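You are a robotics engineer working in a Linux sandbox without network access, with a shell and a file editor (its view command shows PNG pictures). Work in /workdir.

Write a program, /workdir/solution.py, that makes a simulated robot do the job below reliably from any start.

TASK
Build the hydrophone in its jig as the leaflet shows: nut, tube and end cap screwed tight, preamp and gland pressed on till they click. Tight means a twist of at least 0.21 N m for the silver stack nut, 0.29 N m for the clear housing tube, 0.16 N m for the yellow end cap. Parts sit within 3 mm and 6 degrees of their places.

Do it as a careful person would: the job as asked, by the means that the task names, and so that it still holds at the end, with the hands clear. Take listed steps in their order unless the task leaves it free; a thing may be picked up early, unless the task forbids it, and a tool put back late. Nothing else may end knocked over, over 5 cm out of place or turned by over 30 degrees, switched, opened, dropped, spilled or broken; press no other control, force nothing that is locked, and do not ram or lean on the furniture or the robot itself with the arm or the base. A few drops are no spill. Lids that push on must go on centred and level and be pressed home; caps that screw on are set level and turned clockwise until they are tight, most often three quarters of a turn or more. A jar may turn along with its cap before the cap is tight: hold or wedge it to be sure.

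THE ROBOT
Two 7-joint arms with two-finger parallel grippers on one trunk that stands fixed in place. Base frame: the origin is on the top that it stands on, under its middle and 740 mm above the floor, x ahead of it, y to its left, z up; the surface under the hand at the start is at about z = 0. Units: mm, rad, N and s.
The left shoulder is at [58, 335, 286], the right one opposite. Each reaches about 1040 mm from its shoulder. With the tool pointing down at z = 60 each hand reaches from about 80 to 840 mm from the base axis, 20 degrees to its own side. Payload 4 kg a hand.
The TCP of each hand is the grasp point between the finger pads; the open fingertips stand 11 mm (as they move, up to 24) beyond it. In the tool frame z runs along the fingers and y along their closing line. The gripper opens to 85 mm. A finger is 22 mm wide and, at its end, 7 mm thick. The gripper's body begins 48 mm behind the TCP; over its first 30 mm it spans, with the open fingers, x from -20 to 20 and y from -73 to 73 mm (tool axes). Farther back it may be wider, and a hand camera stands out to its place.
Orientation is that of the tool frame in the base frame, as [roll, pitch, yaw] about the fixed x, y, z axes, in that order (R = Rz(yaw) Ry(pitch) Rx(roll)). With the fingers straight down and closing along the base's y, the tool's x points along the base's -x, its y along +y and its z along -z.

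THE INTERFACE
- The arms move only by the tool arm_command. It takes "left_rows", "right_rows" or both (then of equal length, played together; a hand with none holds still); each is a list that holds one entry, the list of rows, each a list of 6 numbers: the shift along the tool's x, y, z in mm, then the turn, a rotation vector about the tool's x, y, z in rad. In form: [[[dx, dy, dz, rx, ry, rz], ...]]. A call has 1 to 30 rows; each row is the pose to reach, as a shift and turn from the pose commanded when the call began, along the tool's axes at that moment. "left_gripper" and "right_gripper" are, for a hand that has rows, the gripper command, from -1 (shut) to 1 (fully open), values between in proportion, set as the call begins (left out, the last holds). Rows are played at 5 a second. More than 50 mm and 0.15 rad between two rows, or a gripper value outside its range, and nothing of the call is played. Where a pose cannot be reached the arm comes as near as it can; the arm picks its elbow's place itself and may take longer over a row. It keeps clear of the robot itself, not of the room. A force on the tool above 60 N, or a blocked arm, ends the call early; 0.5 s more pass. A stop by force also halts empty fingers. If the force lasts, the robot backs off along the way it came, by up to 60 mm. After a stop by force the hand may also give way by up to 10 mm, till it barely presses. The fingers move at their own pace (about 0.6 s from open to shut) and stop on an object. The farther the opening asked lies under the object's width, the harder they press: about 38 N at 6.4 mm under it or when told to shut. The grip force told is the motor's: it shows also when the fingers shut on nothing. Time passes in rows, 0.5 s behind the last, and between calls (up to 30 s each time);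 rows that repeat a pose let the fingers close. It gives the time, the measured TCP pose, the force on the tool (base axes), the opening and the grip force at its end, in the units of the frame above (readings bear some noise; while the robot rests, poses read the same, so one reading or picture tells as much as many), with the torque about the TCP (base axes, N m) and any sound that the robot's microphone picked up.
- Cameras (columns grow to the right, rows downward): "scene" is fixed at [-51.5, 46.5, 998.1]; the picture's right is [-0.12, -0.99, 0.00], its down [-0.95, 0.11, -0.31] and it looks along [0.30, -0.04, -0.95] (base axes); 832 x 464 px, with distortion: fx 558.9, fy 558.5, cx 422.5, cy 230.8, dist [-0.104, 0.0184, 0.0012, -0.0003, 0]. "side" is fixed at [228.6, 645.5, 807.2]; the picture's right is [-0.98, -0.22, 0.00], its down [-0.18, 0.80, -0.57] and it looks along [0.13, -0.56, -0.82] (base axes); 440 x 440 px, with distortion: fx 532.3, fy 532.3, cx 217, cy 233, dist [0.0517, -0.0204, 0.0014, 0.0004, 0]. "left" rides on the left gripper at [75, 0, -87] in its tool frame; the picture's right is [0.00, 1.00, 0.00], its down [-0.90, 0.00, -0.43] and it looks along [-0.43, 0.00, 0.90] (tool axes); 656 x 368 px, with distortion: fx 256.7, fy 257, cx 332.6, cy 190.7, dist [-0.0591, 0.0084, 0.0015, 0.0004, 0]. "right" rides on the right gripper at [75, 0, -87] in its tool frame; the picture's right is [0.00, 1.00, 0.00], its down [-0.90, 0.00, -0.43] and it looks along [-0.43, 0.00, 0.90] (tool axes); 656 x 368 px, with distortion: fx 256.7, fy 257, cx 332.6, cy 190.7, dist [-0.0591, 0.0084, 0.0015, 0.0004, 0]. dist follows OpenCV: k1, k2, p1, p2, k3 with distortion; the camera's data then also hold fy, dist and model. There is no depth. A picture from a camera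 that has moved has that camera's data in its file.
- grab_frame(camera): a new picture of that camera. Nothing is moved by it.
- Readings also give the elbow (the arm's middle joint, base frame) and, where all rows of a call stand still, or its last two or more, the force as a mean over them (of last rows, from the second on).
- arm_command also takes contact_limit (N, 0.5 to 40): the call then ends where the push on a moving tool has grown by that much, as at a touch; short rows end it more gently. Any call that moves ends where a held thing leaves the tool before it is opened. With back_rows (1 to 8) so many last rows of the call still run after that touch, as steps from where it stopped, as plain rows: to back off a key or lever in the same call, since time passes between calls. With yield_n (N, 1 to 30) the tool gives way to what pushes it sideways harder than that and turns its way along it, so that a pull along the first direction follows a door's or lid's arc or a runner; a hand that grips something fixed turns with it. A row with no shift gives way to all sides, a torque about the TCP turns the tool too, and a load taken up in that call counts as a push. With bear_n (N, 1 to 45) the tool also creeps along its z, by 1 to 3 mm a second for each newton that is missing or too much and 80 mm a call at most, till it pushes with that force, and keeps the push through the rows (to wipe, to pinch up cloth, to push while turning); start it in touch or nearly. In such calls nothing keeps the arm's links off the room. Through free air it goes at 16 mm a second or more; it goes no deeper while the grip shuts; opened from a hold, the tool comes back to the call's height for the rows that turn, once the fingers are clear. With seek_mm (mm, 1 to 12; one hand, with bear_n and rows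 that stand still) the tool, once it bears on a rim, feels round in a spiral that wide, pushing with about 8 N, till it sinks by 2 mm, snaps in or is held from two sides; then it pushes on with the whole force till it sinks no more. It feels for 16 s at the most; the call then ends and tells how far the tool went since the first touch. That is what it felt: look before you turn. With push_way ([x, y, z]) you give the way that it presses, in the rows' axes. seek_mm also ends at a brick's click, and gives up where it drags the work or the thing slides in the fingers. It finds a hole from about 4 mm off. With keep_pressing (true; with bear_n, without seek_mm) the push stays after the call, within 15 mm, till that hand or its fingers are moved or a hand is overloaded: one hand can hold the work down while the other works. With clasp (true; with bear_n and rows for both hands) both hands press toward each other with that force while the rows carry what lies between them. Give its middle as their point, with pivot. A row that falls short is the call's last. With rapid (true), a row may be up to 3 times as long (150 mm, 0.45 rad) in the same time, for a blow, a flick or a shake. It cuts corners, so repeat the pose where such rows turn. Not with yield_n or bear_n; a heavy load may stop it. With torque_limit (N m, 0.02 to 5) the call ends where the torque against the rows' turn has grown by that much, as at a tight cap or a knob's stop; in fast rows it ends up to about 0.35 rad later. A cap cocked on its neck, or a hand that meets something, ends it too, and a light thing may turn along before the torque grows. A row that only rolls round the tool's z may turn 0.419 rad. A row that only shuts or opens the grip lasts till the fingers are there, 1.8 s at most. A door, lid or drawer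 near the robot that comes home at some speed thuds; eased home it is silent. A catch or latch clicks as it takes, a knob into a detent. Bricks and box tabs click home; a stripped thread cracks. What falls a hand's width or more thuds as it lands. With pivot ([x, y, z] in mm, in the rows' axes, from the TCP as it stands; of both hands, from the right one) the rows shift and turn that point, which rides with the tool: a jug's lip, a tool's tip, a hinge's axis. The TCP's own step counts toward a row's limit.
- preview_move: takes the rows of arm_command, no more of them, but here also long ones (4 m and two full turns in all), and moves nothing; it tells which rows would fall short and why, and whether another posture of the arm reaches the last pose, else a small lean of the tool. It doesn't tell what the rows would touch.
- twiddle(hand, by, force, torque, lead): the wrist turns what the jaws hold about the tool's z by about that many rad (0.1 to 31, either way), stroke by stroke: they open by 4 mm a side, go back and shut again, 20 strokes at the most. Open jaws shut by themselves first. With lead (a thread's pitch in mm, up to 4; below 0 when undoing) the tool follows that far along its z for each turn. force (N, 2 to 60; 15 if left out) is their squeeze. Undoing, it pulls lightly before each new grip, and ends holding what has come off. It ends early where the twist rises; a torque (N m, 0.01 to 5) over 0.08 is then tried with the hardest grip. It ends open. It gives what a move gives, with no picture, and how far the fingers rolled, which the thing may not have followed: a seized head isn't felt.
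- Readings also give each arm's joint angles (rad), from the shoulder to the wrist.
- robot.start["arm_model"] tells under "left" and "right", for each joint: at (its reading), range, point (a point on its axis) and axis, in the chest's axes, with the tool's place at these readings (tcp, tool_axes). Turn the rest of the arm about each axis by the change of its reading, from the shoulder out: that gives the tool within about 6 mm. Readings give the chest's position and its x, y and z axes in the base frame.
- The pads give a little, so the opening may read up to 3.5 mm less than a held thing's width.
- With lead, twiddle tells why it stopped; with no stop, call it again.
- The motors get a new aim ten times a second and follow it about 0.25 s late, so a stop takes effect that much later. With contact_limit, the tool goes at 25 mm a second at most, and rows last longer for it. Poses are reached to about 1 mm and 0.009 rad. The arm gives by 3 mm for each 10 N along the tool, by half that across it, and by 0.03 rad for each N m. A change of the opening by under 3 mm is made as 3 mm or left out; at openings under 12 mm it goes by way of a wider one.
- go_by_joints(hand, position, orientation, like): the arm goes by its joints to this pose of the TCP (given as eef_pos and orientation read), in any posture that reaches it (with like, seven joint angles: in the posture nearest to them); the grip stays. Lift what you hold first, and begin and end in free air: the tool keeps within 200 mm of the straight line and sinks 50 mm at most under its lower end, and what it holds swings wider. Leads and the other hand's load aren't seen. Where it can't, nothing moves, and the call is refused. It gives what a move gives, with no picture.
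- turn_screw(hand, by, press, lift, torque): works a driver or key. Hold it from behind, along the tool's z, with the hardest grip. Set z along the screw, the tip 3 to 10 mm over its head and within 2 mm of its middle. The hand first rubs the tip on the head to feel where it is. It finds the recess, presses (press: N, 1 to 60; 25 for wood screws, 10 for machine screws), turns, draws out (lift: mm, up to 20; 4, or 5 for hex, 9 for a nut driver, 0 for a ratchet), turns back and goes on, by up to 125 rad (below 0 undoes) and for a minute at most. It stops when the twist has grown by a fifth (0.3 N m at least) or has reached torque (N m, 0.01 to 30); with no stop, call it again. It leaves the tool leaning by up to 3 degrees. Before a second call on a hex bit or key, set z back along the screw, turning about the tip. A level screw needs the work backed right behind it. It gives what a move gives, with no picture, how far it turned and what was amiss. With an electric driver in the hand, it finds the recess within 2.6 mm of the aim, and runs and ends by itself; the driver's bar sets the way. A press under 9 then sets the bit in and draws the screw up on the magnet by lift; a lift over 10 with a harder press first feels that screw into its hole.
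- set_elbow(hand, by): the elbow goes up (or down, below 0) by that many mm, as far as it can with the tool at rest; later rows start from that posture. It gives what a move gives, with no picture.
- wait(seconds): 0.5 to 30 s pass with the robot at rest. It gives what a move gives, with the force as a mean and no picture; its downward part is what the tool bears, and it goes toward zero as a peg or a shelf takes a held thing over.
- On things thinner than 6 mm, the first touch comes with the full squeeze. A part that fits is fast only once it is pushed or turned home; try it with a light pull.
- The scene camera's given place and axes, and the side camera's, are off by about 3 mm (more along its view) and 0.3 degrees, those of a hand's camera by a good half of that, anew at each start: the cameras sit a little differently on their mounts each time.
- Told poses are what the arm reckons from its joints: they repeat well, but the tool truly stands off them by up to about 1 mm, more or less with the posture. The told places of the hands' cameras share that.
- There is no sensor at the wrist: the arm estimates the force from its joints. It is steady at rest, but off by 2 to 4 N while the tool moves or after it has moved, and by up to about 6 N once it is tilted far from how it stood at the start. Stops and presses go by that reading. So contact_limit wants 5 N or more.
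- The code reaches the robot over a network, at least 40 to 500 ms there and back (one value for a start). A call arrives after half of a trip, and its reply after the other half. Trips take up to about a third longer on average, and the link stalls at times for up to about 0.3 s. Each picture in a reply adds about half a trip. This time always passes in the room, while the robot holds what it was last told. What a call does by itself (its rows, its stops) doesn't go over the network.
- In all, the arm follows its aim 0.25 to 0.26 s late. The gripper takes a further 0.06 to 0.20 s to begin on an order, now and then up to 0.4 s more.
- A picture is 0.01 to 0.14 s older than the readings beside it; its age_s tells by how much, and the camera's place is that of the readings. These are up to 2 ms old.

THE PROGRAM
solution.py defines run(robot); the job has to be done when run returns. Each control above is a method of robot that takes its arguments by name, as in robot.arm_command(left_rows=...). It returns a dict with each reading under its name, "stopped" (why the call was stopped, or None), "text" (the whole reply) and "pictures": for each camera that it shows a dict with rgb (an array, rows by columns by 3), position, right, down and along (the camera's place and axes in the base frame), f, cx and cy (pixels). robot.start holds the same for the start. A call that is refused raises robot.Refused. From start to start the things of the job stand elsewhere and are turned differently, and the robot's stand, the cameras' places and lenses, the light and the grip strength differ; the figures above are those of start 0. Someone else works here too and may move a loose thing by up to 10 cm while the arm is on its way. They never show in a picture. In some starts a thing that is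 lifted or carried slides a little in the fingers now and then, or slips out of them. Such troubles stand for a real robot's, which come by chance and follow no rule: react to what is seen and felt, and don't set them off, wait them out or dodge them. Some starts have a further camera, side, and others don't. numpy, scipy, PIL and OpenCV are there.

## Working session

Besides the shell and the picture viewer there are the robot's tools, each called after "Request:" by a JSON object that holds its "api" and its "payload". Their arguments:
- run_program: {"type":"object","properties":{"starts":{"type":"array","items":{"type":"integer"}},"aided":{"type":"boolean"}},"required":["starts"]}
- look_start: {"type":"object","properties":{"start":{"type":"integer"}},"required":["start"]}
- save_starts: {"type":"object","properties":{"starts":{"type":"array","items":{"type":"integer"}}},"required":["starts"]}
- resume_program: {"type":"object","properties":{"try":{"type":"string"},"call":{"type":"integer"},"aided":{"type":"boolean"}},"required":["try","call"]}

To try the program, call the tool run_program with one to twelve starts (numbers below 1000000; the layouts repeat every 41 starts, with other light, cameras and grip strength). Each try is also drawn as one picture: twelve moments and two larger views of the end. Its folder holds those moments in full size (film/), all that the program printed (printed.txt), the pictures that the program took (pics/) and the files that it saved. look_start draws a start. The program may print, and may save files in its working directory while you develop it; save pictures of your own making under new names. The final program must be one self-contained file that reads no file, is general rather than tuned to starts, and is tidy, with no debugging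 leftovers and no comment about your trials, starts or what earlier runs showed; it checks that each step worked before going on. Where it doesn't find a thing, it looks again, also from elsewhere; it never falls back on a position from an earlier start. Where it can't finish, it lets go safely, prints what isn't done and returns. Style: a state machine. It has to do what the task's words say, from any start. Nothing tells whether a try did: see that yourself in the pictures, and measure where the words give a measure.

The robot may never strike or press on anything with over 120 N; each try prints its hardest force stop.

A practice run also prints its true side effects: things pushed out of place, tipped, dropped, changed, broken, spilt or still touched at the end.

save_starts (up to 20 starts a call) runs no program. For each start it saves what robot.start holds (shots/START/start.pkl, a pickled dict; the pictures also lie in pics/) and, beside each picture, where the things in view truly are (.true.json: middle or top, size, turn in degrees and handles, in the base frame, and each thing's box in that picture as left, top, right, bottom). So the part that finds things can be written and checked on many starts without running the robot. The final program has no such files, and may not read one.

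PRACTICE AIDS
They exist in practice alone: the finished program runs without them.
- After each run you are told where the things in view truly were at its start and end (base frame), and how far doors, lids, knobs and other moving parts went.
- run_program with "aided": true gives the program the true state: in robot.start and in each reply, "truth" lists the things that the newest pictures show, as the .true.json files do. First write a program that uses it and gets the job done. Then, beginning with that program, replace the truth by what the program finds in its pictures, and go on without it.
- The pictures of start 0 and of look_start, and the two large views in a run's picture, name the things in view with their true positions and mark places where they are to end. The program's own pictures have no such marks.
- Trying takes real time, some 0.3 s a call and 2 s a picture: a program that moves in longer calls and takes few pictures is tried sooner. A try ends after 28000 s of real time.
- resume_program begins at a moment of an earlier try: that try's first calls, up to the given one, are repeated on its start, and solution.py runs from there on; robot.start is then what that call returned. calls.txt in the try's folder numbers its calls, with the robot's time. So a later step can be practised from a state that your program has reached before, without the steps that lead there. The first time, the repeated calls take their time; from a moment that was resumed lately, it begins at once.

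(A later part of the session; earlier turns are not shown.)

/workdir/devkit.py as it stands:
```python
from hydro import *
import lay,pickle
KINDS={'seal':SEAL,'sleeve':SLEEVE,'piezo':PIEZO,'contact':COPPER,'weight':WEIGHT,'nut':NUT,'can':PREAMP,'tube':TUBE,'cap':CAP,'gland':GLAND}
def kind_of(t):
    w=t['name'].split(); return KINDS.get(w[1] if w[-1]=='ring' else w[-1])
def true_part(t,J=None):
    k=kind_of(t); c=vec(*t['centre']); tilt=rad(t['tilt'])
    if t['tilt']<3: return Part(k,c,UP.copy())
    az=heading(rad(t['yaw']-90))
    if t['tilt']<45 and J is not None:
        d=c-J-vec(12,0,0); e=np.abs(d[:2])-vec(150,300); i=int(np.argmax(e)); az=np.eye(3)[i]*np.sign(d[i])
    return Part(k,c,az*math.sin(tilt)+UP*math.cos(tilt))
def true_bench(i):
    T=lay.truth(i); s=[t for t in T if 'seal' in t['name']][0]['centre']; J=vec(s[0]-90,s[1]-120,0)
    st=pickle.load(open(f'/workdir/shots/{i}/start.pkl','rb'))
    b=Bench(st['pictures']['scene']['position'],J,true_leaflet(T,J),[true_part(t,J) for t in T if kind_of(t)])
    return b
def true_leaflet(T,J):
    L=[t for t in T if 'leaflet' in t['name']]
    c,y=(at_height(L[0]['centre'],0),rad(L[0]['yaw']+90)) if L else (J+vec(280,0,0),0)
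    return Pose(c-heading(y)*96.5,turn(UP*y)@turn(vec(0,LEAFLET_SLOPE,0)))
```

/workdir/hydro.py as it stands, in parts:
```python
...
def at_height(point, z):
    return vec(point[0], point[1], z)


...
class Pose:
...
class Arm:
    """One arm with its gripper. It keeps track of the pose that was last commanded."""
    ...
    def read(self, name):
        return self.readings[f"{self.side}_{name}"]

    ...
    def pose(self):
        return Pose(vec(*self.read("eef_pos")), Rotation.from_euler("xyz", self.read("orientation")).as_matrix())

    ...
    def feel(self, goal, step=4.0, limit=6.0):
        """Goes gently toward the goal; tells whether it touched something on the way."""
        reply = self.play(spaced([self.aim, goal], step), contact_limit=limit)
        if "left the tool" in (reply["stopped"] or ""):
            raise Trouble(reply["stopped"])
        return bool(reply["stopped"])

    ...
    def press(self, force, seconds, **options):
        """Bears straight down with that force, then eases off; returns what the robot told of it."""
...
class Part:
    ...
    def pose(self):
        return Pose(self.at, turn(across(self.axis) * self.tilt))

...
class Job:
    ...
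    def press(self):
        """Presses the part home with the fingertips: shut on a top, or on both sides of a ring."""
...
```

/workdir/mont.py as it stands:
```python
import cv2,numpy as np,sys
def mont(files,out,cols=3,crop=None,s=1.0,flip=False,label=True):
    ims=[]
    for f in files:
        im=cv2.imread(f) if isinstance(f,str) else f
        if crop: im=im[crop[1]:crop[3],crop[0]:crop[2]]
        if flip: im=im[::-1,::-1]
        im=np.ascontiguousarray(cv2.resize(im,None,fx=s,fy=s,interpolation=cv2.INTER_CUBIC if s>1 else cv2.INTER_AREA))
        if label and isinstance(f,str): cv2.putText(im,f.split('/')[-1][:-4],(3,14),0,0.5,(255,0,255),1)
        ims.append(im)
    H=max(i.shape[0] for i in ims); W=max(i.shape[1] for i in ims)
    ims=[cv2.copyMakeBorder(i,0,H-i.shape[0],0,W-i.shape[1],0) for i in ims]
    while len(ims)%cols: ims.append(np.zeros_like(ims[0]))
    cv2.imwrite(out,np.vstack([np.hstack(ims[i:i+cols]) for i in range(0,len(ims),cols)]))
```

Request:
{"api": "run_program", "payload": {"starts": [20,21,22,23,24,25,26,27,28,29]}}

```text
start 20: the program ran to its end; ended at 1487 s after 605 calls; force stops 0; side effects: none; picture: runs/034_start20/film.png
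truly, at the start (base frame, mm): red seal ring middle [395.0, 80.0, 20.0], turned -88.0 degrees; blue insulating sleeve middle [226.0, 257.0, 32.0], turned 47.0 degrees; cream piezo ring middle [310.0, 130.0, 21.0], turned -94.0 degrees; copper contact ring middle [235.0, -145.0, 20.0], turned -85.0 degrees; cream piezo ring middle [310.0, 200.0, 21.0], turned -89.0 degrees; copper contact ring middle [235.0, -215.0, 20.0], turned -89.0 degrees; cream piezo ring middle [235.0, 130.0, 21.0], turned -89.0 degrees; copper contact ring middle [310.0, -145.0, 20.0], turned -90.0 degrees; cream piezo ring middle [235.0, 200.0, 21.0], turned -94.0 degrees; brass tail weight middle [173.0, -332.0, 16.0], turned -149.0 degrees; silver stack nut middle [271.0, -265.0, 16.0], turned -16.0 degrees; green preamp can middle [174.0, -265.0, 18.0], turned 120.0 degrees; clear housing tube middle [417.0, 265.0, 35.0], turned 88.0 degrees; yellow end cap middle [373.0, -358.0, 16.0], turned 77.0 degrees; black cable gland middle [439.0, -6.0, 19.0], turned -124.0 degrees; hydrophone leaflet middle [589.0, -36.0, 133.0], turned -88.0 degrees
truly, at the end (base frame, mm): red seal ring middle [305.0, -40.0, 21.0], turned -104.0 degrees; blue insulating sleeve middle [305.0, -40.0, 57.0], turned 44.0 degrees; cream piezo ring middle [305.0, -40.0, 38.0], turned -104.0 degrees; copper contact ring middle [305.0, -39.0, 57.0], turned -88.0 degrees; cream piezo ring middle [306.0, -39.0, 63.0], turned -108.0 degrees; copper contact ring middle [305.0, -40.0, 70.0], turned -93.0 degrees; cream piezo ring middle [306.0, -39.0, 51.0], turned -106.0 degrees; copper contact ring middle [306.0, -39.0, 44.0], turned -75.0 degrees; cream piezo ring middle [304.0, -40.0, 76.0], turned -98.0 degrees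; brass tail weight middle [305.0, -40.0, 87.0], turned -125.0 degrees; silver stack nut middle [305.0, -40.0, 101.0], turned 126.0 degrees; green preamp can middle [305.0, -40.0, 118.0], turned 74.0 degrees; clear housing tube middle [305.0, -40.0, 80.0], turned 26.0 degrees; yellow end cap middle [305.0, -40.0, 136.0], turned 105.0 degrees; black cable gland middle [305.0, -40.0, 157.0], turned -33.0 degrees
PICK: the fingers did not get the stack nut
LOOK: the stack nut is not where it was seen
PICK: the preamp has moved
The hydrophone is built.

start 21: the program ran to its end; ended at 1431 s after 604 calls; force stops 0; side effects: none; picture: runs/034_start21/film.png
truly, at the start (base frame, mm): red seal ring middle [395.0, 130.0, 20.0], turned -88.0 degrees; blue insulating sleeve middle [344.0, 117.0, 32.0], turned -20.0 degrees; cream piezo ring middle [310.0, 180.0, 21.0], turned -94.0 degrees; copper contact ring middle [235.0, -95.0, 20.0], turned -85.0 degrees; cream piezo ring middle [310.0, 250.0, 21.0], turned -89.0 degrees; copper contact ring middle [235.0, -165.0, 20.0], turned -89.0 degrees; cream piezo ring middle [235.0, 180.0, 21.0], turned -89.0 degrees; copper contact ring middle [310.0, -95.0, 20.0], turned -90.0 degrees; cream piezo ring middle [235.0, 250.0, 21.0], turned -94.0 degrees; brass tail weight middle [250.0, -240.0, 16.0], turned -8.0 degrees; silver stack nut middle [172.0, -314.0, 7.0], turned -165.0 degrees; green preamp can middle [235.0, -361.0, 9.0], turned -170.0 degrees; clear housing tube middle [443.0, -19.0, 36.0], turned 44.0 degrees; yellow end cap middle [437.0, -148.0, 19.0], turned -11.0 degrees; black cable gland middle [374.0, -37.0, 19.0], turned -78.0 degrees; hydrophone leaflet middle [596.0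, 2.0, 133.0], turned -90.0 degrees
truly, at the end (base frame, mm): red seal ring middle [305.0, 11.0, 21.0], turned 110.0 degrees; cream piezo ring middle [305.0, 10.0, 38.0], turned -103.0 degrees; copper contact ring middle [306.0, 10.0, 57.0], turned -93.0 degrees; cream piezo ring middle [306.0, 10.0, 63.0], turned -87.0 degrees; copper contact ring middle [306.0, 10.0, 70.0], turned -66.0 degrees; cream piezo ring middle [305.0, 11.0, 51.0], turned -91.0 degrees; copper contact ring middle [305.0, 11.0, 44.0], turned -73.0 degrees; cream piezo ring middle [305.0, 10.0, 76.0], turned -100.0 degrees; brass tail weight middle [306.0, 10.0, 87.0], turned -14.0 degrees; silver stack nut middle [305.0, 10.0, 101.0], turned -49.0 degrees; green preamp can middle [305.0, 10.0, 118.0], turned -49.0 degrees; clear housing tube middle [305.0, 10.0, 80.0], turned 122.0 degrees; yellow end cap middle [305.0, 10.0, 136.0], turned -15.0 degrees; black cable gland middle [305.0, 10.0, 157.0], turned -94.0 degrees
PICK: stopped in row 6 (left hand): the held thing left the tool; the commanded pose is now the measured one
PICK: stopped in row 5 (left hand): the held thing left the tool; the commanded pose is now the measured one
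The hydrophone is built.

start 22: the program ran to its end; ended at 1575 s after 708 calls; force stops 0; side effects: none; picture: runs/034_start22/film.png
truly, at the start (base frame, mm): red seal ring middle [445.0, 30.0, 20.0], turned -88.0 degrees; blue insulating sleeve middle [224.0, 206.0, 32.0], turned -46.0 degrees; cream piezo ring middle [360.0, 80.0, 21.0], turned -94.0 degrees; copper contact ring middle [285.0, -195.0, 20.0], turned -85.0 degrees; cream piezo ring middle [360.0, 150.0, 21.0], turned -89.0 degrees; copper contact ring middle [285.0, -265.0, 20.0], turned -89.0 degrees; cream piezo ring middle [285.0, 80.0, 21.0], turned -89.0 degrees; copper contact ring middle [360.0, -195.0, 20.0], turned -90.0 degrees; cream piezo ring middle [285.0, 150.0, 21.0], turned -94.0 degrees; brass tail weight middle [402.0, -316.0, 16.0], turned 94.0 degrees; silver stack nut middle [285.0, -440.0, 7.0], turned -94.0 degrees; green preamp can middle [210.0, -318.0, 16.0], turned 166.0 degrees; clear housing tube middle [485.0, 168.0, 36.0], turned 108.0 degrees; yellow end cap middle [442.0, -175.0, 19.0], turned 18.0 degrees; black cable gland middle [442.0, -234.0, 19.0], turned 98.0 degrees; hydrophone foot middle [355.0, -90.0, 66.0], turned -90.0 degrees
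truly, at the end (base frame, mm): red seal ring middle [362.0, -89.0, 26.0], turned -88.0 degrees; blue insulating sleeve middle [358.0, -89.0, 61.0], turned -110.0 degrees; cream piezo ring middle [360.0, -89.0, 42.0], turned -102.0 degrees; copper contact ring middle [357.0, -89.0, 61.0], turned -64.0 degrees; cream piezo ring middle [357.0, -89.0, 68.0], turned -114.0 degrees; copper contact ring middle [356.0, -89.0, 74.0], turned -74.0 degrees; cream piezo ring middle [358.0, -89.0, 55.0], turned -77.0 degrees; copper contact ring middle [359.0, -89.0, 48.0], turned -74.0 degrees; cream piezo ring middle [466.0, -79.0, 13.0], turned -58.0 degrees; brass tail weight middle [403.0, -315.0, 16.0], turned 94.0 degrees; silver stack nut middle [285.0, -440.0, 7.0], turned -94.0 degrees; green preamp can middle [209.0, -318.0, 15.0], turned 164.0 degrees; clear housing tube middle [464.0, 250.0, 56.0], turned 59.0 degrees; yellow end cap middle [443.0, -174.0, 19.0], turned 18.0 degrees; black cable gland middle [434.0, -234.0, 19.0], turned -176.0 degrees; hydrophone foot middle [358.0, -89.0, 70.0], turned -90.0 degrees
FIT: the contact ring does not go on
FIT: the piezo ring does not go on
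FIT: the piezo ring does not go on
FIT: the piezo ring does not go on
FIT: the piezo ring does not go on
FIT: the piezo ring does not go on
FIT: the piezo ring does not go on
FIT: stopped in row 5 (left hand): the held thing left the tool; the commanded pose is now the measured one
FIT: the piezo ring does not go on
Not done: piezo ring, tail weight, stack nut, preamp, housing tube, end cap, cable gland.

start 23: the program ran to its end; ended at 1272 s after 572 calls; force stops 0; side effects: none; picture: runs/034_start23/film.png
truly, at the start (base frame, mm): red seal ring middle [445.0, 230.0, 20.0], turned -88.0 degrees; blue insulating sleeve middle [173.0, 284.0, 23.0], turned -168.0 degrees; cream piezo ring middle [360.0, 280.0, 21.0], turned -94.0 degrees; copper contact ring middle [285.0, 5.0, 20.0], turned -85.0 degrees; cream piezo ring middle [360.0, 350.0, 21.0], turned -89.0 degrees; copper contact ring middle [285.0, -65.0, 20.0], turned -89.0 degrees; cream piezo ring middle [285.0, 280.0, 21.0], turned -89.0 degrees; copper contact ring middle [360.0, 5.0, 20.0], turned -90.0 degrees; cream piezo ring middle [285.0, 350.0, 21.0], turned -94.0 degrees; brass tail weight middle [315.0, -232.0, 7.0], turned -146.0 degrees; silver stack nut middle [211.0, -224.0, 7.0], turned 159.0 degrees; green preamp can middle [362.0, -69.0, 18.0], turned 38.0 degrees; clear housing tube middle [494.0, 156.0, 35.0], turned 53.0 degrees; yellow end cap middle [433.0, 28.0, 19.0], turned 80.0 degrees; black cable gland middle [492.0, -132.0, 18.0], turned 156.0 degrees; hydrophone leaflet middle [642.0, 100.0, 133.0], turned -89.0 degrees
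truly, at the end (base frame, mm): red seal ring middle [354.0, 110.0, 21.0], turned -86.0 degrees; blue insulating sleeve middle [354.0, 110.0, 57.0], turned -124.0 degrees; cream piezo ring middle [354.0, 110.0, 38.0], turned -119.0 degrees; copper contact ring middle [354.0, 110.0, 57.0], turned -90.0 degrees; cream piezo ring middle [354.0, 111.0, 63.0], turned -107.0 degrees; copper contact ring middle [355.0, 110.0, 70.0], turned -92.0 degrees; cream piezo ring middle [355.0, 110.0, 51.0], turned -91.0 degrees; copper contact ring middle [355.0, 110.0, 44.0], turned -76.0 degrees; cream piezo ring middle [355.0, 110.0, 76.0], turned 160.0 degrees; brass tail weight middle [355.0, 110.0, 87.0], turned -120.0 degrees; silver stack nut middle [355.0, 110.0, 101.0], turned -82.0 degrees; green preamp can middle [355.0, 110.0, 118.0], turned 51.0 degrees; clear housing tube middle [355.0, 110.0, 80.0], turned 123.0 degrees; yellow end cap middle [355.0, 110.0, 136.0], turned 76.0 degrees; black cable gland middle [355.0, 110.0, 157.0], turned -64.0 degrees; hydrophone foot middle [355.0, 110.0, 66.0], turned -91.0 degrees
The hydrophone is built.

start 24: the program ran to its end; ended at 1313 s after 525 calls; force stops 0; side effects: none; picture: runs/034_start24/film.png
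truly, at the start (base frame, mm): red seal ring middle [395.0, 180.0, 20.0], turned -88.0 degrees; blue insulating sleeve middle [348.0, 275.0, 32.0], turned -167.0 degrees; cream piezo ring middle [310.0, 230.0, 21.0], turned -94.0 degrees; copper contact ring middle [235.0, -45.0, 20.0], turned -85.0 degrees; cream piezo ring middle [310.0, 300.0, 21.0], turned -89.0 degrees; copper contact ring middle [235.0, -115.0, 20.0], turned -89.0 degrees; cream piezo ring middle [235.0, 230.0, 21.0], turned -89.0 degrees; copper contact ring middle [310.0, -45.0, 20.0], turned -90.0 degrees; cream piezo ring middle [235.0, 300.0, 21.0], turned -94.0 degrees; brass tail weight middle [281.0, -316.0, 7.0], turned -170.0 degrees; silver stack nut middle [352.0, -215.0, 16.0], turned -70.0 degrees; green preamp can middle [297.0, -108.0, 18.0], turned 0.0 degrees; clear housing tube middle [432.0, 364.0, 35.0], turned 100.0 degrees; yellow end cap middle [474.0, -200.0, 17.0], turned -176.0 degrees; black cable gland middle [451.0, -21.0, 19.0], turned -178.0 degrees; hydrophone leaflet middle [590.0, 73.0, 133.0], turned -90.0 degrees
truly, at the end (base frame, mm): red seal ring middle [305.0, 60.0, 21.0], turned 126.0 degrees; blue insulating sleeve middle [306.0, 60.0, 57.0], turned -172.0 degrees; cream piezo ring middle [306.0, 60.0, 38.0], turned -88.0 degrees; copper contact ring middle [306.0, 60.0, 57.0], turned -87.0 degrees; cream piezo ring middle [305.0, 61.0, 63.0], turned -153.0 degrees; copper contact ring middle [306.0, 60.0, 70.0], turned -94.0 degrees; cream piezo ring middle [306.0, 60.0, 51.0], turned -91.0 degrees; copper contact ring middle [306.0, 61.0, 44.0], turned -91.0 degrees; cream piezo ring middle [306.0, 60.0, 76.0], turned -99.0 degrees; brass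 tail weight middle [306.0, 60.0, 87.0], turned -177.0 degrees; silver stack nut middle [305.0, 60.0, 101.0], turned 51.0 degrees; green preamp can middle [305.0, 60.0, 118.0], turned 0.0 degrees; clear housing tube middle [305.0, 60.0, 80.0], turned 70.0 degrees; yellow end cap middle [305.0, 60.0, 136.0], turned -161.0 degrees; black cable gland middle [305.0, 60.0, 157.0], turned -22.0 degrees; hydrophone leaflet middle [590.0, 73.0, 133.0], turned -90.0 degrees
The hydrophone is built.

start 25: the program ran to its end; ended at 1352 s after 605 calls; force stops 0; side effects: none; picture: runs/034_start25/film.png
truly, at the start (base frame, mm): red seal ring middle [445.0, 80.0, 20.0], turned -88.0 degrees; blue insulating sleeve middle [192.0, 258.0, 6.0], turned 95.0 degrees; cream piezo ring middle [360.0, 130.0, 21.0], turned -94.0 degrees; copper contact ring middle [285.0, -145.0, 20.0], turned -85.0 degrees; cream piezo ring middle [360.0, 200.0, 21.0], turned -89.0 degrees; copper contact ring middle [285.0, -215.0, 20.0], turned -89.0 degrees; cream piezo ring middle [285.0, 130.0, 21.0], turned -89.0 degrees; copper contact ring middle [360.0, -145.0, 20.0], turned -90.0 degrees; cream piezo ring middle [285.0, 200.0, 21.0], turned -94.0 degrees; brass tail weight middle [364.0, -254.0, 16.0], turned -150.0 degrees; silver stack nut middle [141.0, -238.0, 7.0], turned 173.0 degrees; green preamp can middle [255.0, -315.0, 18.0], turned -105.0 degrees; clear housing tube middle [477.0, 220.0, 36.0], turned -171.0 degrees; yellow end cap middle [456.0, -332.0, 19.0], turned 45.0 degrees; black cable gland middle [445.0, -150.0, 18.0], turned -134.0 degrees; hydrophone leaflet middle [642.0, -23.0, 133.0], turned -92.0 degrees
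truly, at the end (base frame, mm): red seal ring middle [354.0, -39.0, 21.0], turned -90.0 degrees; blue insulating sleeve middle [355.0, -39.0, 57.0], turned 65.0 degrees; cream piezo ring middle [355.0, -40.0, 38.0], turned -104.0 degrees; copper contact ring middle [355.0, -40.0, 57.0], turned -90.0 degrees; cream piezo ring middle [355.0, -39.0, 63.0], turned -123.0 degrees; copper contact ring middle [355.0, -39.0, 70.0], turned -77.0 degrees; cream piezo ring middle [355.0, -39.0, 51.0], turned -107.0 degrees; copper contact ring middle [355.0, -40.0, 44.0], turned -76.0 degrees; cream piezo ring middle [355.0, -39.0, 76.0], turned -129.0 degrees; brass tail weight middle [355.0, -39.0, 87.0], turned -140.0 degrees; silver stack nut middle [355.0, -40.0, 101.0], turned 56.0 degrees; green preamp can middle [355.0, -40.0, 118.0], turned -105.0 degrees; clear housing tube middle [355.0, -40.0, 80.0], turned -84.0 degrees; yellow end cap middle [355.0, -40.0, 136.0], turned 61.0 degrees; black cable gland middle [355.0, -40.0, 157.0], turned 145.0 degrees
PICK: the hand met something on its way to the sleeve
The hydrophone is built.

start 26: the program ran to its end; ended at 1252 s after 507 calls; force stops 0; side effects: none; picture: runs/034_start26/film.png
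truly, at the start (base frame, mm): red seal ring middle [445.0, 30.0, 20.0], turned -88.0 degrees; blue insulating sleeve middle [181.0, 148.0, 23.0], turned -35.0 degrees; cream piezo ring middle [360.0, 80.0, 21.0], turned -94.0 degrees; copper contact ring middle [285.0, -195.0, 20.0], turned -85.0 degrees; cream piezo ring middle [360.0, 150.0, 21.0], turned -89.0 degrees; copper contact ring middle [285.0, -265.0, 20.0], turned -89.0 degrees; cream piezo ring middle [285.0, 80.0, 21.0], turned -89.0 degrees; copper contact ring middle [360.0, -195.0, 20.0], turned -90.0 degrees; cream piezo ring middle [285.0, 150.0, 21.0], turned -94.0 degrees; brass tail weight middle [400.0, -279.0, 16.0], turned 19.0 degrees; silver stack nut middle [370.0, -378.0, 16.0], turned 72.0 degrees; green preamp can middle [251.0, -335.0, 18.0], turned -109.0 degrees; clear housing tube middle [432.0, 122.0, 36.0], turned -72.0 degrees; yellow end cap middle [452.0, -121.0, 19.0], turned 57.0 degrees; black cable gland middle [451.0, -424.0, 10.0], turned 69.0 degrees; hydrophone leaflet middle [635.0, -90.0, 133.0], turned -90.0 degrees
truly, at the end (base frame, mm): red seal ring middle [356.0, -90.0, 21.0], turned -91.0 degrees; blue insulating sleeve middle [355.0, -90.0, 57.0], turned -34.0 degrees; cream piezo ring middle [356.0, -91.0, 38.0], turned -101.0 degrees; copper contact ring middle [355.0, -90.0, 57.0], turned -72.0 degrees; cream piezo ring middle [356.0, -90.0, 63.0], turned -123.0 degrees; copper contact ring middle [356.0, -90.0, 70.0], turned -94.0 degrees; cream piezo ring middle [355.0, -90.0, 51.0], turned -91.0 degrees; copper contact ring middle [356.0, -90.0, 44.0], turned -67.0 degrees; cream piezo ring middle [355.0, -91.0, 76.0], turned -108.0 degrees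; brass tail weight middle [355.0, -90.0, 87.0], turned 16.0 degrees; silver stack nut middle [355.0, -90.0, 101.0], turned 177.0 degrees; green preamp can middle [355.0, -90.0, 118.0], turned -109.0 degrees; clear housing tube middle [355.0, -90.0, 80.0], turned 59.0 degrees; yellow end cap middle [355.0, -90.0, 136.0], turned 57.0 degrees; black cable gland middle [355.0, -90.0, 157.0], turned 89.0 degrees; hydrophone foot middle [355.0, -90.0, 66.0], turned -91.0 degrees
The hydrophone is built.

start 27: the program ran to its end; ended at 1586 s after 617 calls; force stops 0; side effects: none; picture: runs/034_start27/film.png
truly, at the start (base frame, mm): red seal ring middle [445.0, 130.0, 20.0], turned -88.0 degrees; blue insulating sleeve middle [265.0, 346.0, 23.0], turned 111.0 degrees; cream piezo ring middle [360.0, 180.0, 21.0], turned -94.0 degrees; copper contact ring middle [285.0, -95.0, 20.0], turned -85.0 degrees; cream piezo ring middle [360.0, 250.0, 21.0], turned -89.0 degrees; copper contact ring middle [285.0, -165.0, 20.0], turned -89.0 degrees; cream piezo ring middle [285.0, 180.0, 21.0], turned -89.0 degrees; copper contact ring middle [360.0, -95.0, 20.0], turned -90.0 degrees; cream piezo ring middle [285.0, 250.0, 21.0], turned -94.0 degrees; brass tail weight middle [392.0, -293.0, 15.0], turned -21.0 degrees; silver stack nut middle [360.0, -158.0, 16.0], turned 116.0 degrees; green preamp can middle [276.0, -353.0, 9.0], turned 110.0 degrees; clear housing tube middle [467.0, 334.0, 31.0], turned 84.0 degrees; yellow end cap middle [463.0, -72.0, 19.0], turned -127.0 degrees; black cable gland middle [502.0, 59.0, 18.0], turned 133.0 degrees; hydrophone leaflet middle [635.0, 10.0, 133.0], turned -90.0 degrees
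truly, at the end (base frame, mm): red seal ring middle [355.0, 10.0, 21.0], turned -90.0 degrees; blue insulating sleeve middle [355.0, 10.0, 57.0], turned 149.0 degrees; cream piezo ring middle [356.0, 10.0, 38.0], turned -98.0 degrees; copper contact ring middle [355.0, 10.0, 57.0], turned -75.0 degrees; cream piezo ring middle [355.0, 9.0, 63.0], turned -101.0 degrees; copper contact ring middle [355.0, 9.0, 70.0], turned -77.0 degrees; cream piezo ring middle [355.0, 10.0, 51.0], turned -105.0 degrees; copper contact ring middle [354.0, 10.0, 44.0], turned -76.0 degrees; cream piezo ring middle [355.0, 9.0, 76.0], turned -98.0 degrees; brass tail weight middle [355.0, 10.0, 87.0], turned 3.0 degrees; silver stack nut middle [355.0, 10.0, 101.0], turned 32.0 degrees; clear housing tube middle [355.0, 10.0, 80.0], turned 87.0 degrees; yellow end cap middle [355.0, 10.0, 136.0], turned -131.0 degrees; black cable gland middle [355.0, 10.0, 157.0], turned -124.0 degrees
FIT: stopped in row 5 (right hand): the held thing left the tool; the commanded pose is now the measured one
The hydrophone is built.

start 28: the program ran to its end; ended at 1495 s after 612 calls; force stops 0; side effects: none; picture: runs/034_start28/film.png
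truly, at the start (base frame, mm): red seal ring middle [445.0, 130.0, 20.0], turned -88.0 degrees; blue insulating sleeve middle [304.0, -54.0, 32.0], turned -79.0 degrees; cream piezo ring middle [360.0, 180.0, 21.0], turned -94.0 degrees; copper contact ring middle [285.0, -95.0, 20.0], turned -85.0 degrees; cream piezo ring middle [360.0, 250.0, 21.0], turned -89.0 degrees; copper contact ring middle [285.0, -165.0, 20.0], turned -89.0 degrees; cream piezo ring middle [285.0, 180.0, 21.0], turned -89.0 degrees; copper contact ring middle [360.0, -95.0, 20.0], turned -90.0 degrees; cream piezo ring middle [285.0, 250.0, 21.0], turned -94.0 degrees; brass tail weight middle [190.0, -194.0, 7.0], turned 59.0 degrees; silver stack nut middle [225.0, -365.0, 7.0], turned 150.0 degrees; green preamp can middle [293.0, -343.0, 9.0], turned -176.0 degrees; clear housing tube middle [437.0, 279.0, 36.0], turned 75.0 degrees; yellow end cap middle [448.0, -62.0, 19.0], turned -17.0 degrees; black cable gland middle [449.0, -125.0, 19.0], turned -38.0 degrees; hydrophone leaflet middle [635.0, 11.0, 133.0], turned -92.0 degrees
truly, at the end (base frame, mm): red seal ring middle [356.0, 9.0, 21.0], turned -91.0 degrees; blue insulating sleeve middle [356.0, 10.0, 57.0], turned -79.0 degrees; cream piezo ring middle [355.0, 10.0, 38.0], turned -112.0 degrees; copper contact ring middle [355.0, 10.0, 57.0], turned -77.0 degrees; cream piezo ring middle [356.0, 9.0, 63.0], turned -108.0 degrees; copper contact ring middle [356.0, 9.0, 70.0], turned -79.0 degrees; cream piezo ring middle [355.0, 10.0, 51.0], turned -106.0 degrees; copper contact ring middle [355.0, 9.0, 44.0], turned -75.0 degrees; cream piezo ring middle [356.0, 10.0, 76.0], turned -99.0 degrees; brass tail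 weight middle [355.0, 9.0, 87.0], turned 55.0 degrees; silver stack nut middle [355.0, 10.0, 101.0], turned -140.0 degrees; green preamp can middle [355.0, 10.0, 118.0], turned -87.0 degrees; clear housing tube middle [355.0, 10.0, 80.0], turned 75.0 degrees; yellow end cap middle [355.0, 10.0, 136.0], turned 0.0 degrees; black cable gland middle [355.0, 10.0, 157.0], turned -156.0 degrees
PICK: the fingers did not get the stack nut
LOOK: the stack nut is not where it was seen
PICK: the stack nut has moved
PICK: the stack nut has moved
The hydrophone is built.

start 29: the program ran to its end; ended at 1434 s after 555 calls; force stops 0; side effects: none; picture: runs/034_start29/film.png
truly, at the start (base frame, mm): red seal ring middle [445.0, 130.0, 20.0], turned -88.0 degrees; blue insulating sleeve middle [322.0, 142.0, 32.0], turned 4.0 degrees; cream piezo ring middle [360.0, 180.0, 21.0], turned -94.0 degrees; copper contact ring middle [285.0, -95.0, 20.0], turned -85.0 degrees; cream piezo ring middle [360.0, 250.0, 21.0], turned -89.0 degrees; copper contact ring middle [285.0, -165.0, 20.0], turned -89.0 degrees; cream piezo ring middle [285.0, 180.0, 21.0], turned -89.0 degrees; copper contact ring middle [360.0, -95.0, 20.0], turned -90.0 degrees; cream piezo ring middle [285.0, 250.0, 21.0], turned -94.0 degrees; brass tail weight middle [204.0, -259.0, 13.0], turned -5.0 degrees; silver stack nut middle [316.0, -350.0, 7.0], turned -139.0 degrees; green preamp can middle [311.0, -232.0, 18.0], turned -172.0 degrees; clear housing tube middle [479.0, 225.0, 36.0], turned 90.0 degrees; yellow end cap middle [468.0, -263.0, 19.0], turned -126.0 degrees; black cable gland middle [460.0, -54.0, 19.0], turned 5.0 degrees; hydrophone leaflet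 middle [643.0, 36.0, 133.0], turned -90.0 degrees
truly, at the end (base frame, mm): red seal ring middle [356.0, 10.0, 21.0], turned -88.0 degrees; blue insulating sleeve middle [355.0, 10.0, 57.0], turned 2.0 degrees; cream piezo ring middle [356.0, 10.0, 38.0], turned -87.0 degrees; copper contact ring middle [355.0, 9.0, 57.0], turned -78.0 degrees; cream piezo ring middle [355.0, 9.0, 63.0], turned -109.0 degrees; copper contact ring middle [355.0, 9.0, 70.0], turned -80.0 degrees; cream piezo ring middle [355.0, 9.0, 51.0], turned -107.0 degrees; copper contact ring middle [356.0, 9.0, 44.0], turned -76.0 degrees; cream piezo ring middle [355.0, 10.0, 76.0], turned -102.0 degrees; brass tail weight middle [355.0, 9.0, 87.0], turned -90.0 degrees; silver stack nut middle [355.0, 10.0, 101.0], turned -100.0 degrees; green preamp can middle [355.0, 10.0, 118.0], turned -170.0 degrees; clear housing tube middle [355.0, 10.0, 80.0], turned 72.0 degrees; yellow end cap middle [355.0, 10.0, 136.0], turned -99.0 degrees; black cable gland middle [355.0, 10.0, 157.0], turned -153.0 degrees
The hydrophone is built.
```

```bash
cd /workdir && cp solution.py t/fallback_034.py
ls runs/034_start22/pics | wc -l; ls runs/034_start22/pics | tr '\n' ' ' | cut -c1-1500; awk '{print}' runs/034_start22/calls.txt | sed -n 255,330p | awk '{printf "%s:%s:%s ",$1,$2,$4}'
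```

```text
224
000_left.json 000_left.png 000_right.json 000_right.png 000_scene.json 000_scene.png 000_side.json 000_side.png 005_scene.json 005_scene.png 006_scene.json 006_scene.png 007_scene.json 007_scene.png 012_left.json 012_left.png 015_left.json 015_left.png 019_left.json 019_left.png 024_left.json 024_left.png 027_left.json 027_left.png 031_left.json 031_left.png 039_right.json 039_right.png 043_right.json 043_right.png 046_right.json 046_right.png 050_right.json 050_right.png 055_right.json 055_right.png 058_right.json 058_right.png 065_left.json 065_left.png 068_left.json 068_left.png 073_left.json 073_left.png 084_left.json 084_left.png 094_left.json 094_left.png 097_left.json 097_left.png 101_left.json 101_left.png 104_left.json 104_left.png 112_right.json 112_right.png 120_right.json 120_right.png 134_right.json 134_right.png 138_right.json 138_right.png 141_right.json 141_right.png 145_right.json 145_right.png 153_right.json 153_right.png 162_right.json 162_right.png 168_left.json 168_left.png 171_left.json 171_left.png 175_left.json 175_left.png 183_left.json 183_left.png 192_left.json 192_left.png 197_right.json 197_right.png 200_right.json 200_right.png 204_right.json 204_right.png 212_right.json 212_right.png 221_right.json 221_right.png 226_left.json 226_left.png 229_left.json 229_left.png 234_left.json 234_left.png 241_left.json 241_left.png 250_left.json 250_left.png 255_right.json 255_right.png 258_right.json 258_right.png 262_right.json 262_right.png 270_right.json 
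255:439.1:preview_move 256:439.2:grab_frame 257:440.6:arm_command 258:444.0:arm_command 259:445.2:arm_command 260:447.0:arm_command 261:447.1:preview_move 262:449.5:arm_command 263:449.6:grab_frame 264:450.6:arm_command 265:457.2:arm_command 266:459.9:arm_command 267:461.1:arm_command 268:462.7:arm_command 269:462.9:preview_move 270:464.8:arm_command 271:464.9:grab_frame 272:465.4:preview_move 273:468.0:arm_command 274:468.1:grab_frame 275:468.3:preview_move 276:470.5:arm_command 277:470.6:grab_frame 278:473.2:preview_move 279:475.0:arm_command 280:475.1:preview_move 281:475.2:grab_frame 282:476.5:arm_command 283:479.9:arm_command 284:481.3:arm_command 285:483.1:arm_command 286:483.3:preview_move 287:486.3:arm_command 288:486.4:grab_frame 289:487.4:arm_command 290:491.2:arm_command 291:508.4:arm_command 292:509.4:arm_command 293:510.9:arm_command 294:528.1:arm_command 295:529.1:arm_command 296:530.5:arm_command 297:547.8:arm_command 298:548.8:arm_command 299:550.2:arm_command 300:567.5:arm_command 301:568.5:arm_command 302:569.5:arm_command 303:570.5:arm_command 304:571.3:arm_command 305:571.4:preview_move 306:572.8:arm_command 307:572.9:grab_frame 308:573.3:preview_move 309:574.7:arm_command 310:575.5:arm_command 311:580.7:arm_command 312:584.3:arm_command 313:585.3:arm_command 314:586.8:arm_command 315:586.9:preview_move 316:589.7:arm_command 317:589.8:grab_frame 318:590.2:preview_move 319:591.6:arm_command 320:592.4:arm_command 321:597.7:arm_command 322:601.4:arm_command 323:602.4:arm_command 324:603.8:arm_command 325:603.9:preview_move 326:607.9:arm_command 327:608.0:grab_frame 328:608.4:preview_move 329:609.8:arm_command 330:610.6:arm_command 
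```

View /workdir/runs/034_start22/film.png

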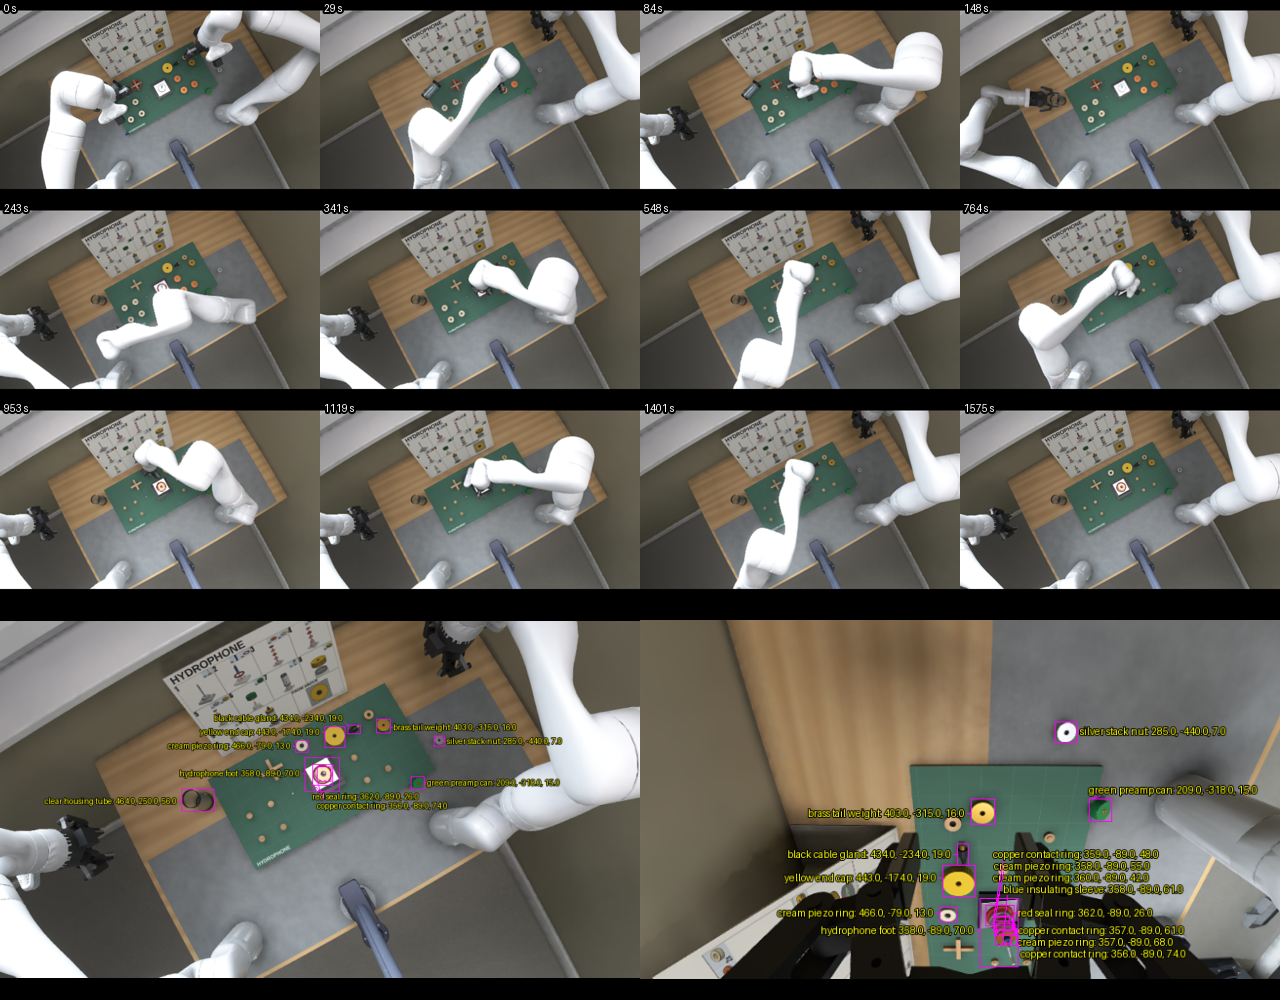

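```bash
cd /workdir && ls runs/034_start22/pics | grep png | awk -F_ '$1>=270 && $1<=420' | tr '\n' ' '; python - <<'E'
from mont import mont; import glob
fs=[f for f in sorted(glob.glob('runs/034_start22/pics/*.png')) if 270<=int(f.split('/')[-1][:3])<=400]
mont(fs[:20],'v/a.png',5,crop=(180,60,480,368),s=1)
E
```

```text
270_right.png 279_right.png 284_left.png 287_left.png 291_left.png 299_left.png 307_left.png 310_left.png 314_left.png 318_left.png 325_left.png 346_left.png 357_left.png 367_left.png 378_left.png 389_left.png 400_left.png 410_left.png 
```

View /workdir/v/a.png

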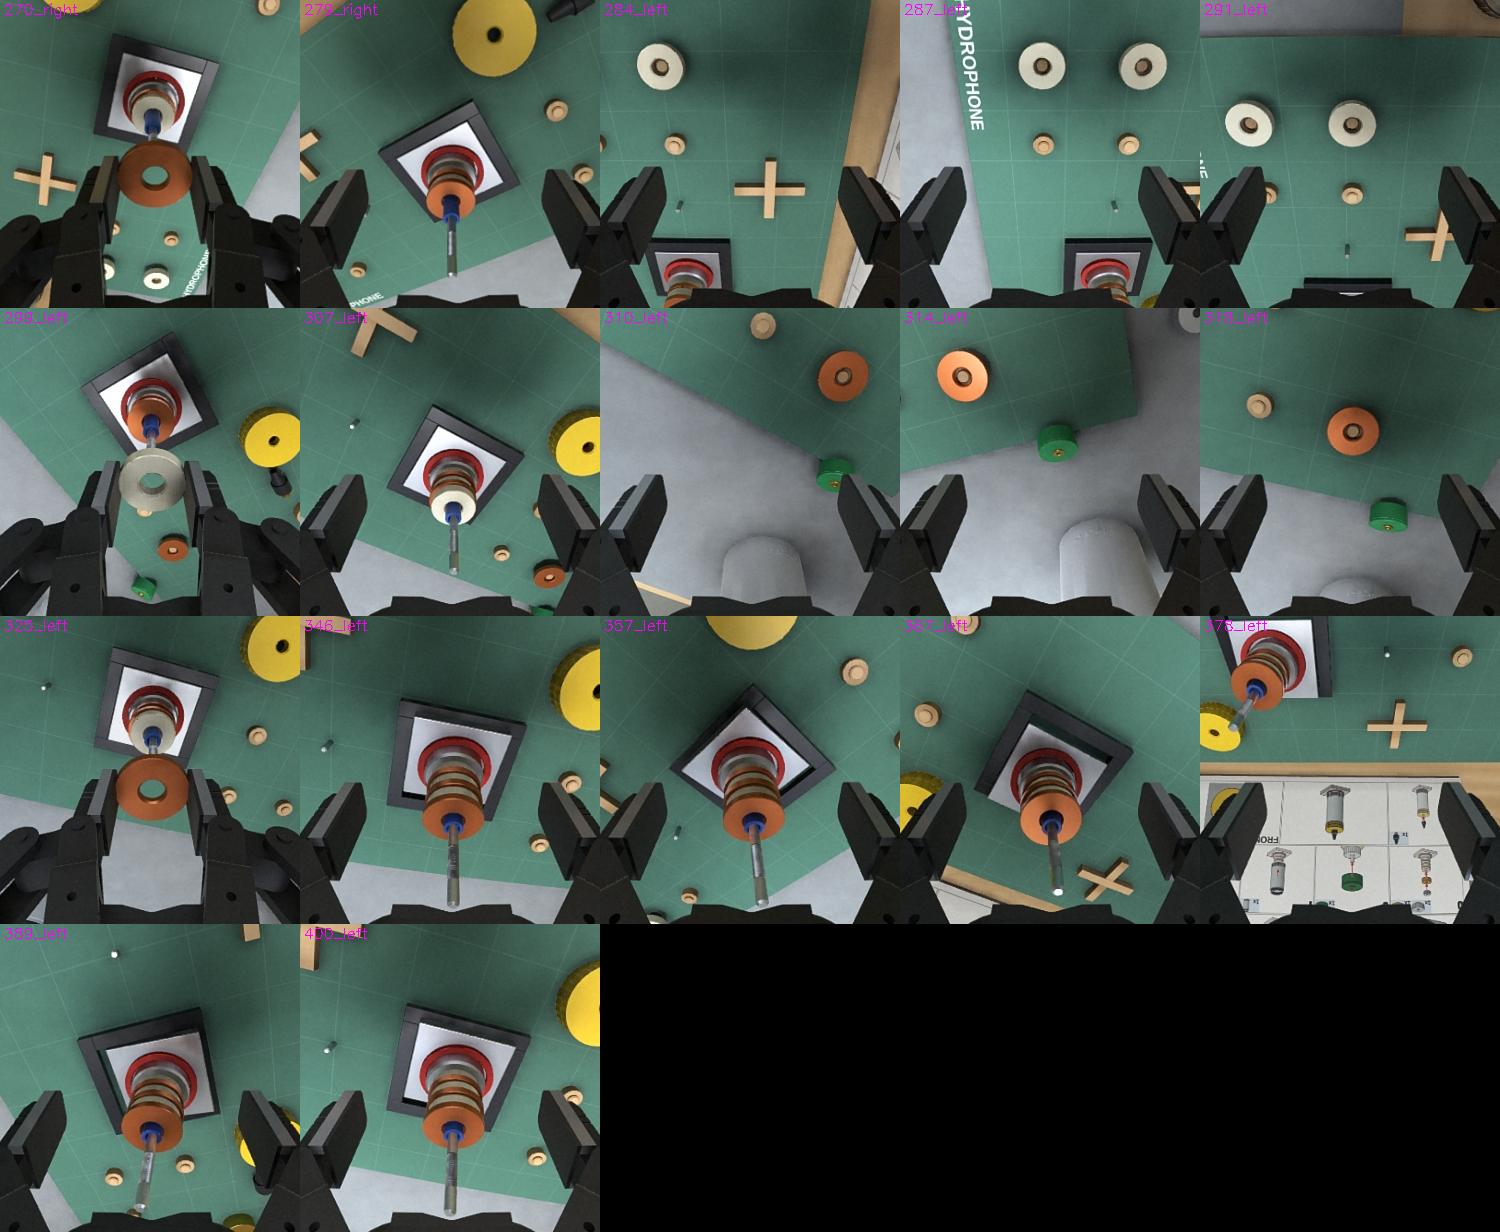

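```bash
cd /workdir && cat > solution.py <<'E'
import sys,time; sys.path.insert(0,'/workdir')
from harness import *
def run(robot):
    rd=dict(robot.start); a=Arm(robot,'left',rd)
    def show(tag,text=''):
        T=robot.grab_frame(camera='left').get('truth') or []
        print(tag,a.pose.at,a.read('orientation'),'F',a.read('contact_force'),'M',a.read('moment'),'w',a.width,[(t['name'][:6],t['centre'],t['tilt']) for t in T if 'foot' in t['name'] or 'sleeve' in t['name'] or 'contact' in t['name'] and t['centre'][2]>64])
        print('    ',' | '.join(l for l in text.split('\n') if l and not l.startswith(('left_','right_','chest','t:','picture','truth')))[:400])
    show('after 290',robot.start['text'])
    for i in range(2):
        t=a.press(7,1,seek_mm=3); show('seek',t)
        a.feel(Pose(at_height(a.aim.at,87),a.aim.axes),2); show('feel',rd['text'])
E
```

```text
(no output)
```

Request:
{"api": "resume_program", "payload": {"try": "034_start22", "call": 290, "aided": true}}

```text
start 22: the program ran to its end; ended at 531 s after 11 calls; force stops 0; side effects: hy foot is still touched; picture: runs/035_start22/film.png
truly, at the start (base frame, mm): red seal ring middle [445.0, 30.0, 20.0], turned -88.0 degrees; blue insulating sleeve middle [224.0, 206.0, 32.0], turned -46.0 degrees; cream piezo ring middle [360.0, 80.0, 21.0], turned -94.0 degrees; copper contact ring middle [285.0, -195.0, 20.0], turned -85.0 degrees; cream piezo ring middle [360.0, 150.0, 21.0], turned -89.0 degrees; copper contact ring middle [285.0, -265.0, 20.0], turned -89.0 degrees; cream piezo ring middle [285.0, 80.0, 21.0], turned -89.0 degrees; copper contact ring middle [360.0, -195.0, 20.0], turned -90.0 degrees; cream piezo ring middle [285.0, 150.0,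 21.0], turned -94.0 degrees; brass tail weight middle [402.0, -316.0, 16.0], turned 94.0 degrees; silver stack nut middle [285.0, -440.0, 7.0], turned -94.0 degrees; green preamp can middle [210.0, -318.0, 16.0], turned 166.0 degrees; clear housing tube middle [485.0, 168.0, 36.0], turned 108.0 degrees; yellow end cap middle [442.0, -175.0, 19.0], turned 18.0 degrees; black cable gland middle [442.0, -234.0, 19.0], turned 98.0 degrees; hydrophone foot middle [355.0, -90.0, 66.0], turned -90.0 degrees
truly, at the end (base frame, mm): red seal ring middle [354.0, -90.0, 22.0], turned -88.0 degrees; blue insulating sleeve middle [355.0, -89.0, 57.0], turned -45.0 degrees; cream piezo ring middle [355.0, -89.0, 38.0], turned -103.0 degrees; copper contact ring middle [355.0, -89.0, 57.0], turned -69.0 degrees; cream piezo ring middle [355.0, -89.0, 64.0], turned -120.0 degrees; copper contact ring middle [355.0, -90.0, 70.0], turned -91.0 degrees; cream piezo ring middle [354.0, -89.0, 51.0], turned -80.0 degrees; copper contact ring middle [355.0, -89.0, 44.0], turned -76.0 degrees; cream piezo ring middle [285.0, 150.0, 21.0], turned -94.0 degrees; brass tail weight middle [402.0, -316.0, 16.0], turned 94.0 degrees; silver stack nut middle [285.0, -440.0, 7.0], turned -94.0 degrees; green preamp can middle [210.0, -318.0, 16.0], turned 165.0 degrees; clear housing tube middle [464.0, 250.0, 56.0], turned 59.0 degrees; yellow end cap middle [442.0, -175.0, 19.0], turned 18.0 degrees; black cable gland middle [433.0, -234.0, 19.0], turned -176.0 degrees; hydrophone foot middle [355.0, -89.0, 66.0], turned -90.0 degrees
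after 290 [354.6 -90.7 133.1] [3.138, 0.012, 0.262] F [-0.4, 0.2, 0.4] M [-0.38, -0.02, 0.09] w 5.5 [('blue i', [355.0, -90.0, 57.0], 1), ('copper', [355.0, -91.0, 70.0], 0), ('hydrop', [355.0, -90.0, 66.0], 0)]
     left joints allow a turn about the tool's z of: [5.061, -2.618] | stopped in row 16 (left hand): the force on the tool changed by as much as was asked; the commanded pose now lies on the row's line, as far along as the tool got
seek [354.3 -90.8 132.6] [3.138, 0.004, 0.267] F [3.9, -0.4, 3.1] M [-0.17, 0.02, 0.15] w 5.5 [('blue i', [355.0, -90.0, 57.0], 1), ('copper', [355.0, -91.0, 70.0], 0), ('hydrop', [355.0, -90.0, 66.0], 0)]
     left joints allow a turn about the tool's z of: [5.061, -2.618] | the left tool went since the first touch: [-0.2, -0.1, -0.6]
feel [354.3 -90.8 132.6] [3.138, 0.004, 0.267] F [0.4, 0.3, 1.0] M [-0.16, 0.13, 0.14] w 5.5 [('blue i', [355.0, -90.0, 57.0], 1), ('copper', [355.0, -91.0, 70.0], 0), ('hydrop', [355.0, -90.0, 66.0], 0)]
     left joints allow a turn about the tool's z of: [5.061, -2.618] | stopped in row 4 (left hand): the force on the tool changed by as much as was asked; the commanded pose now lies on the row's line, as far along as the tool got
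seek [354.7 -89.9 132.4] [3.137, 0.002, 0.224] F [-0.9, -1.2, 3.5] M [-0.31, -0.05, 0.07] w 5.5 [('blue i', [355.0, -89.0, 57.0], 1), ('copper', [355.0, -90.0, 70.0], 0), ('hydrop', [355.0, -89.0, 66.0], 0)]
     left joints allow a turn about the tool's z of: [5.061, -2.618] | the left tool went since the first touch: [0.1, 0.8, -0.3]
feel [354.7 -89.8 132.4] [3.137, 0.002, 0.224] F [0.0, -1.1, 0.6] M [-0.37, -0.11, 0.04] w 5.5 [('blue i', [355.0, -89.0, 57.0], 1), ('copper', [355.0, -90.0, 70.0], 0), ('hydrop', [355.0, -89.0, 66.0], 0)]
     left joints allow a turn about the tool's z of: [5.061, -2.618] | stopped in row 3 (left hand): the force on the tool changed by as much as was asked; the commanded pose now lies on the row's line, as far along as the tool got
```

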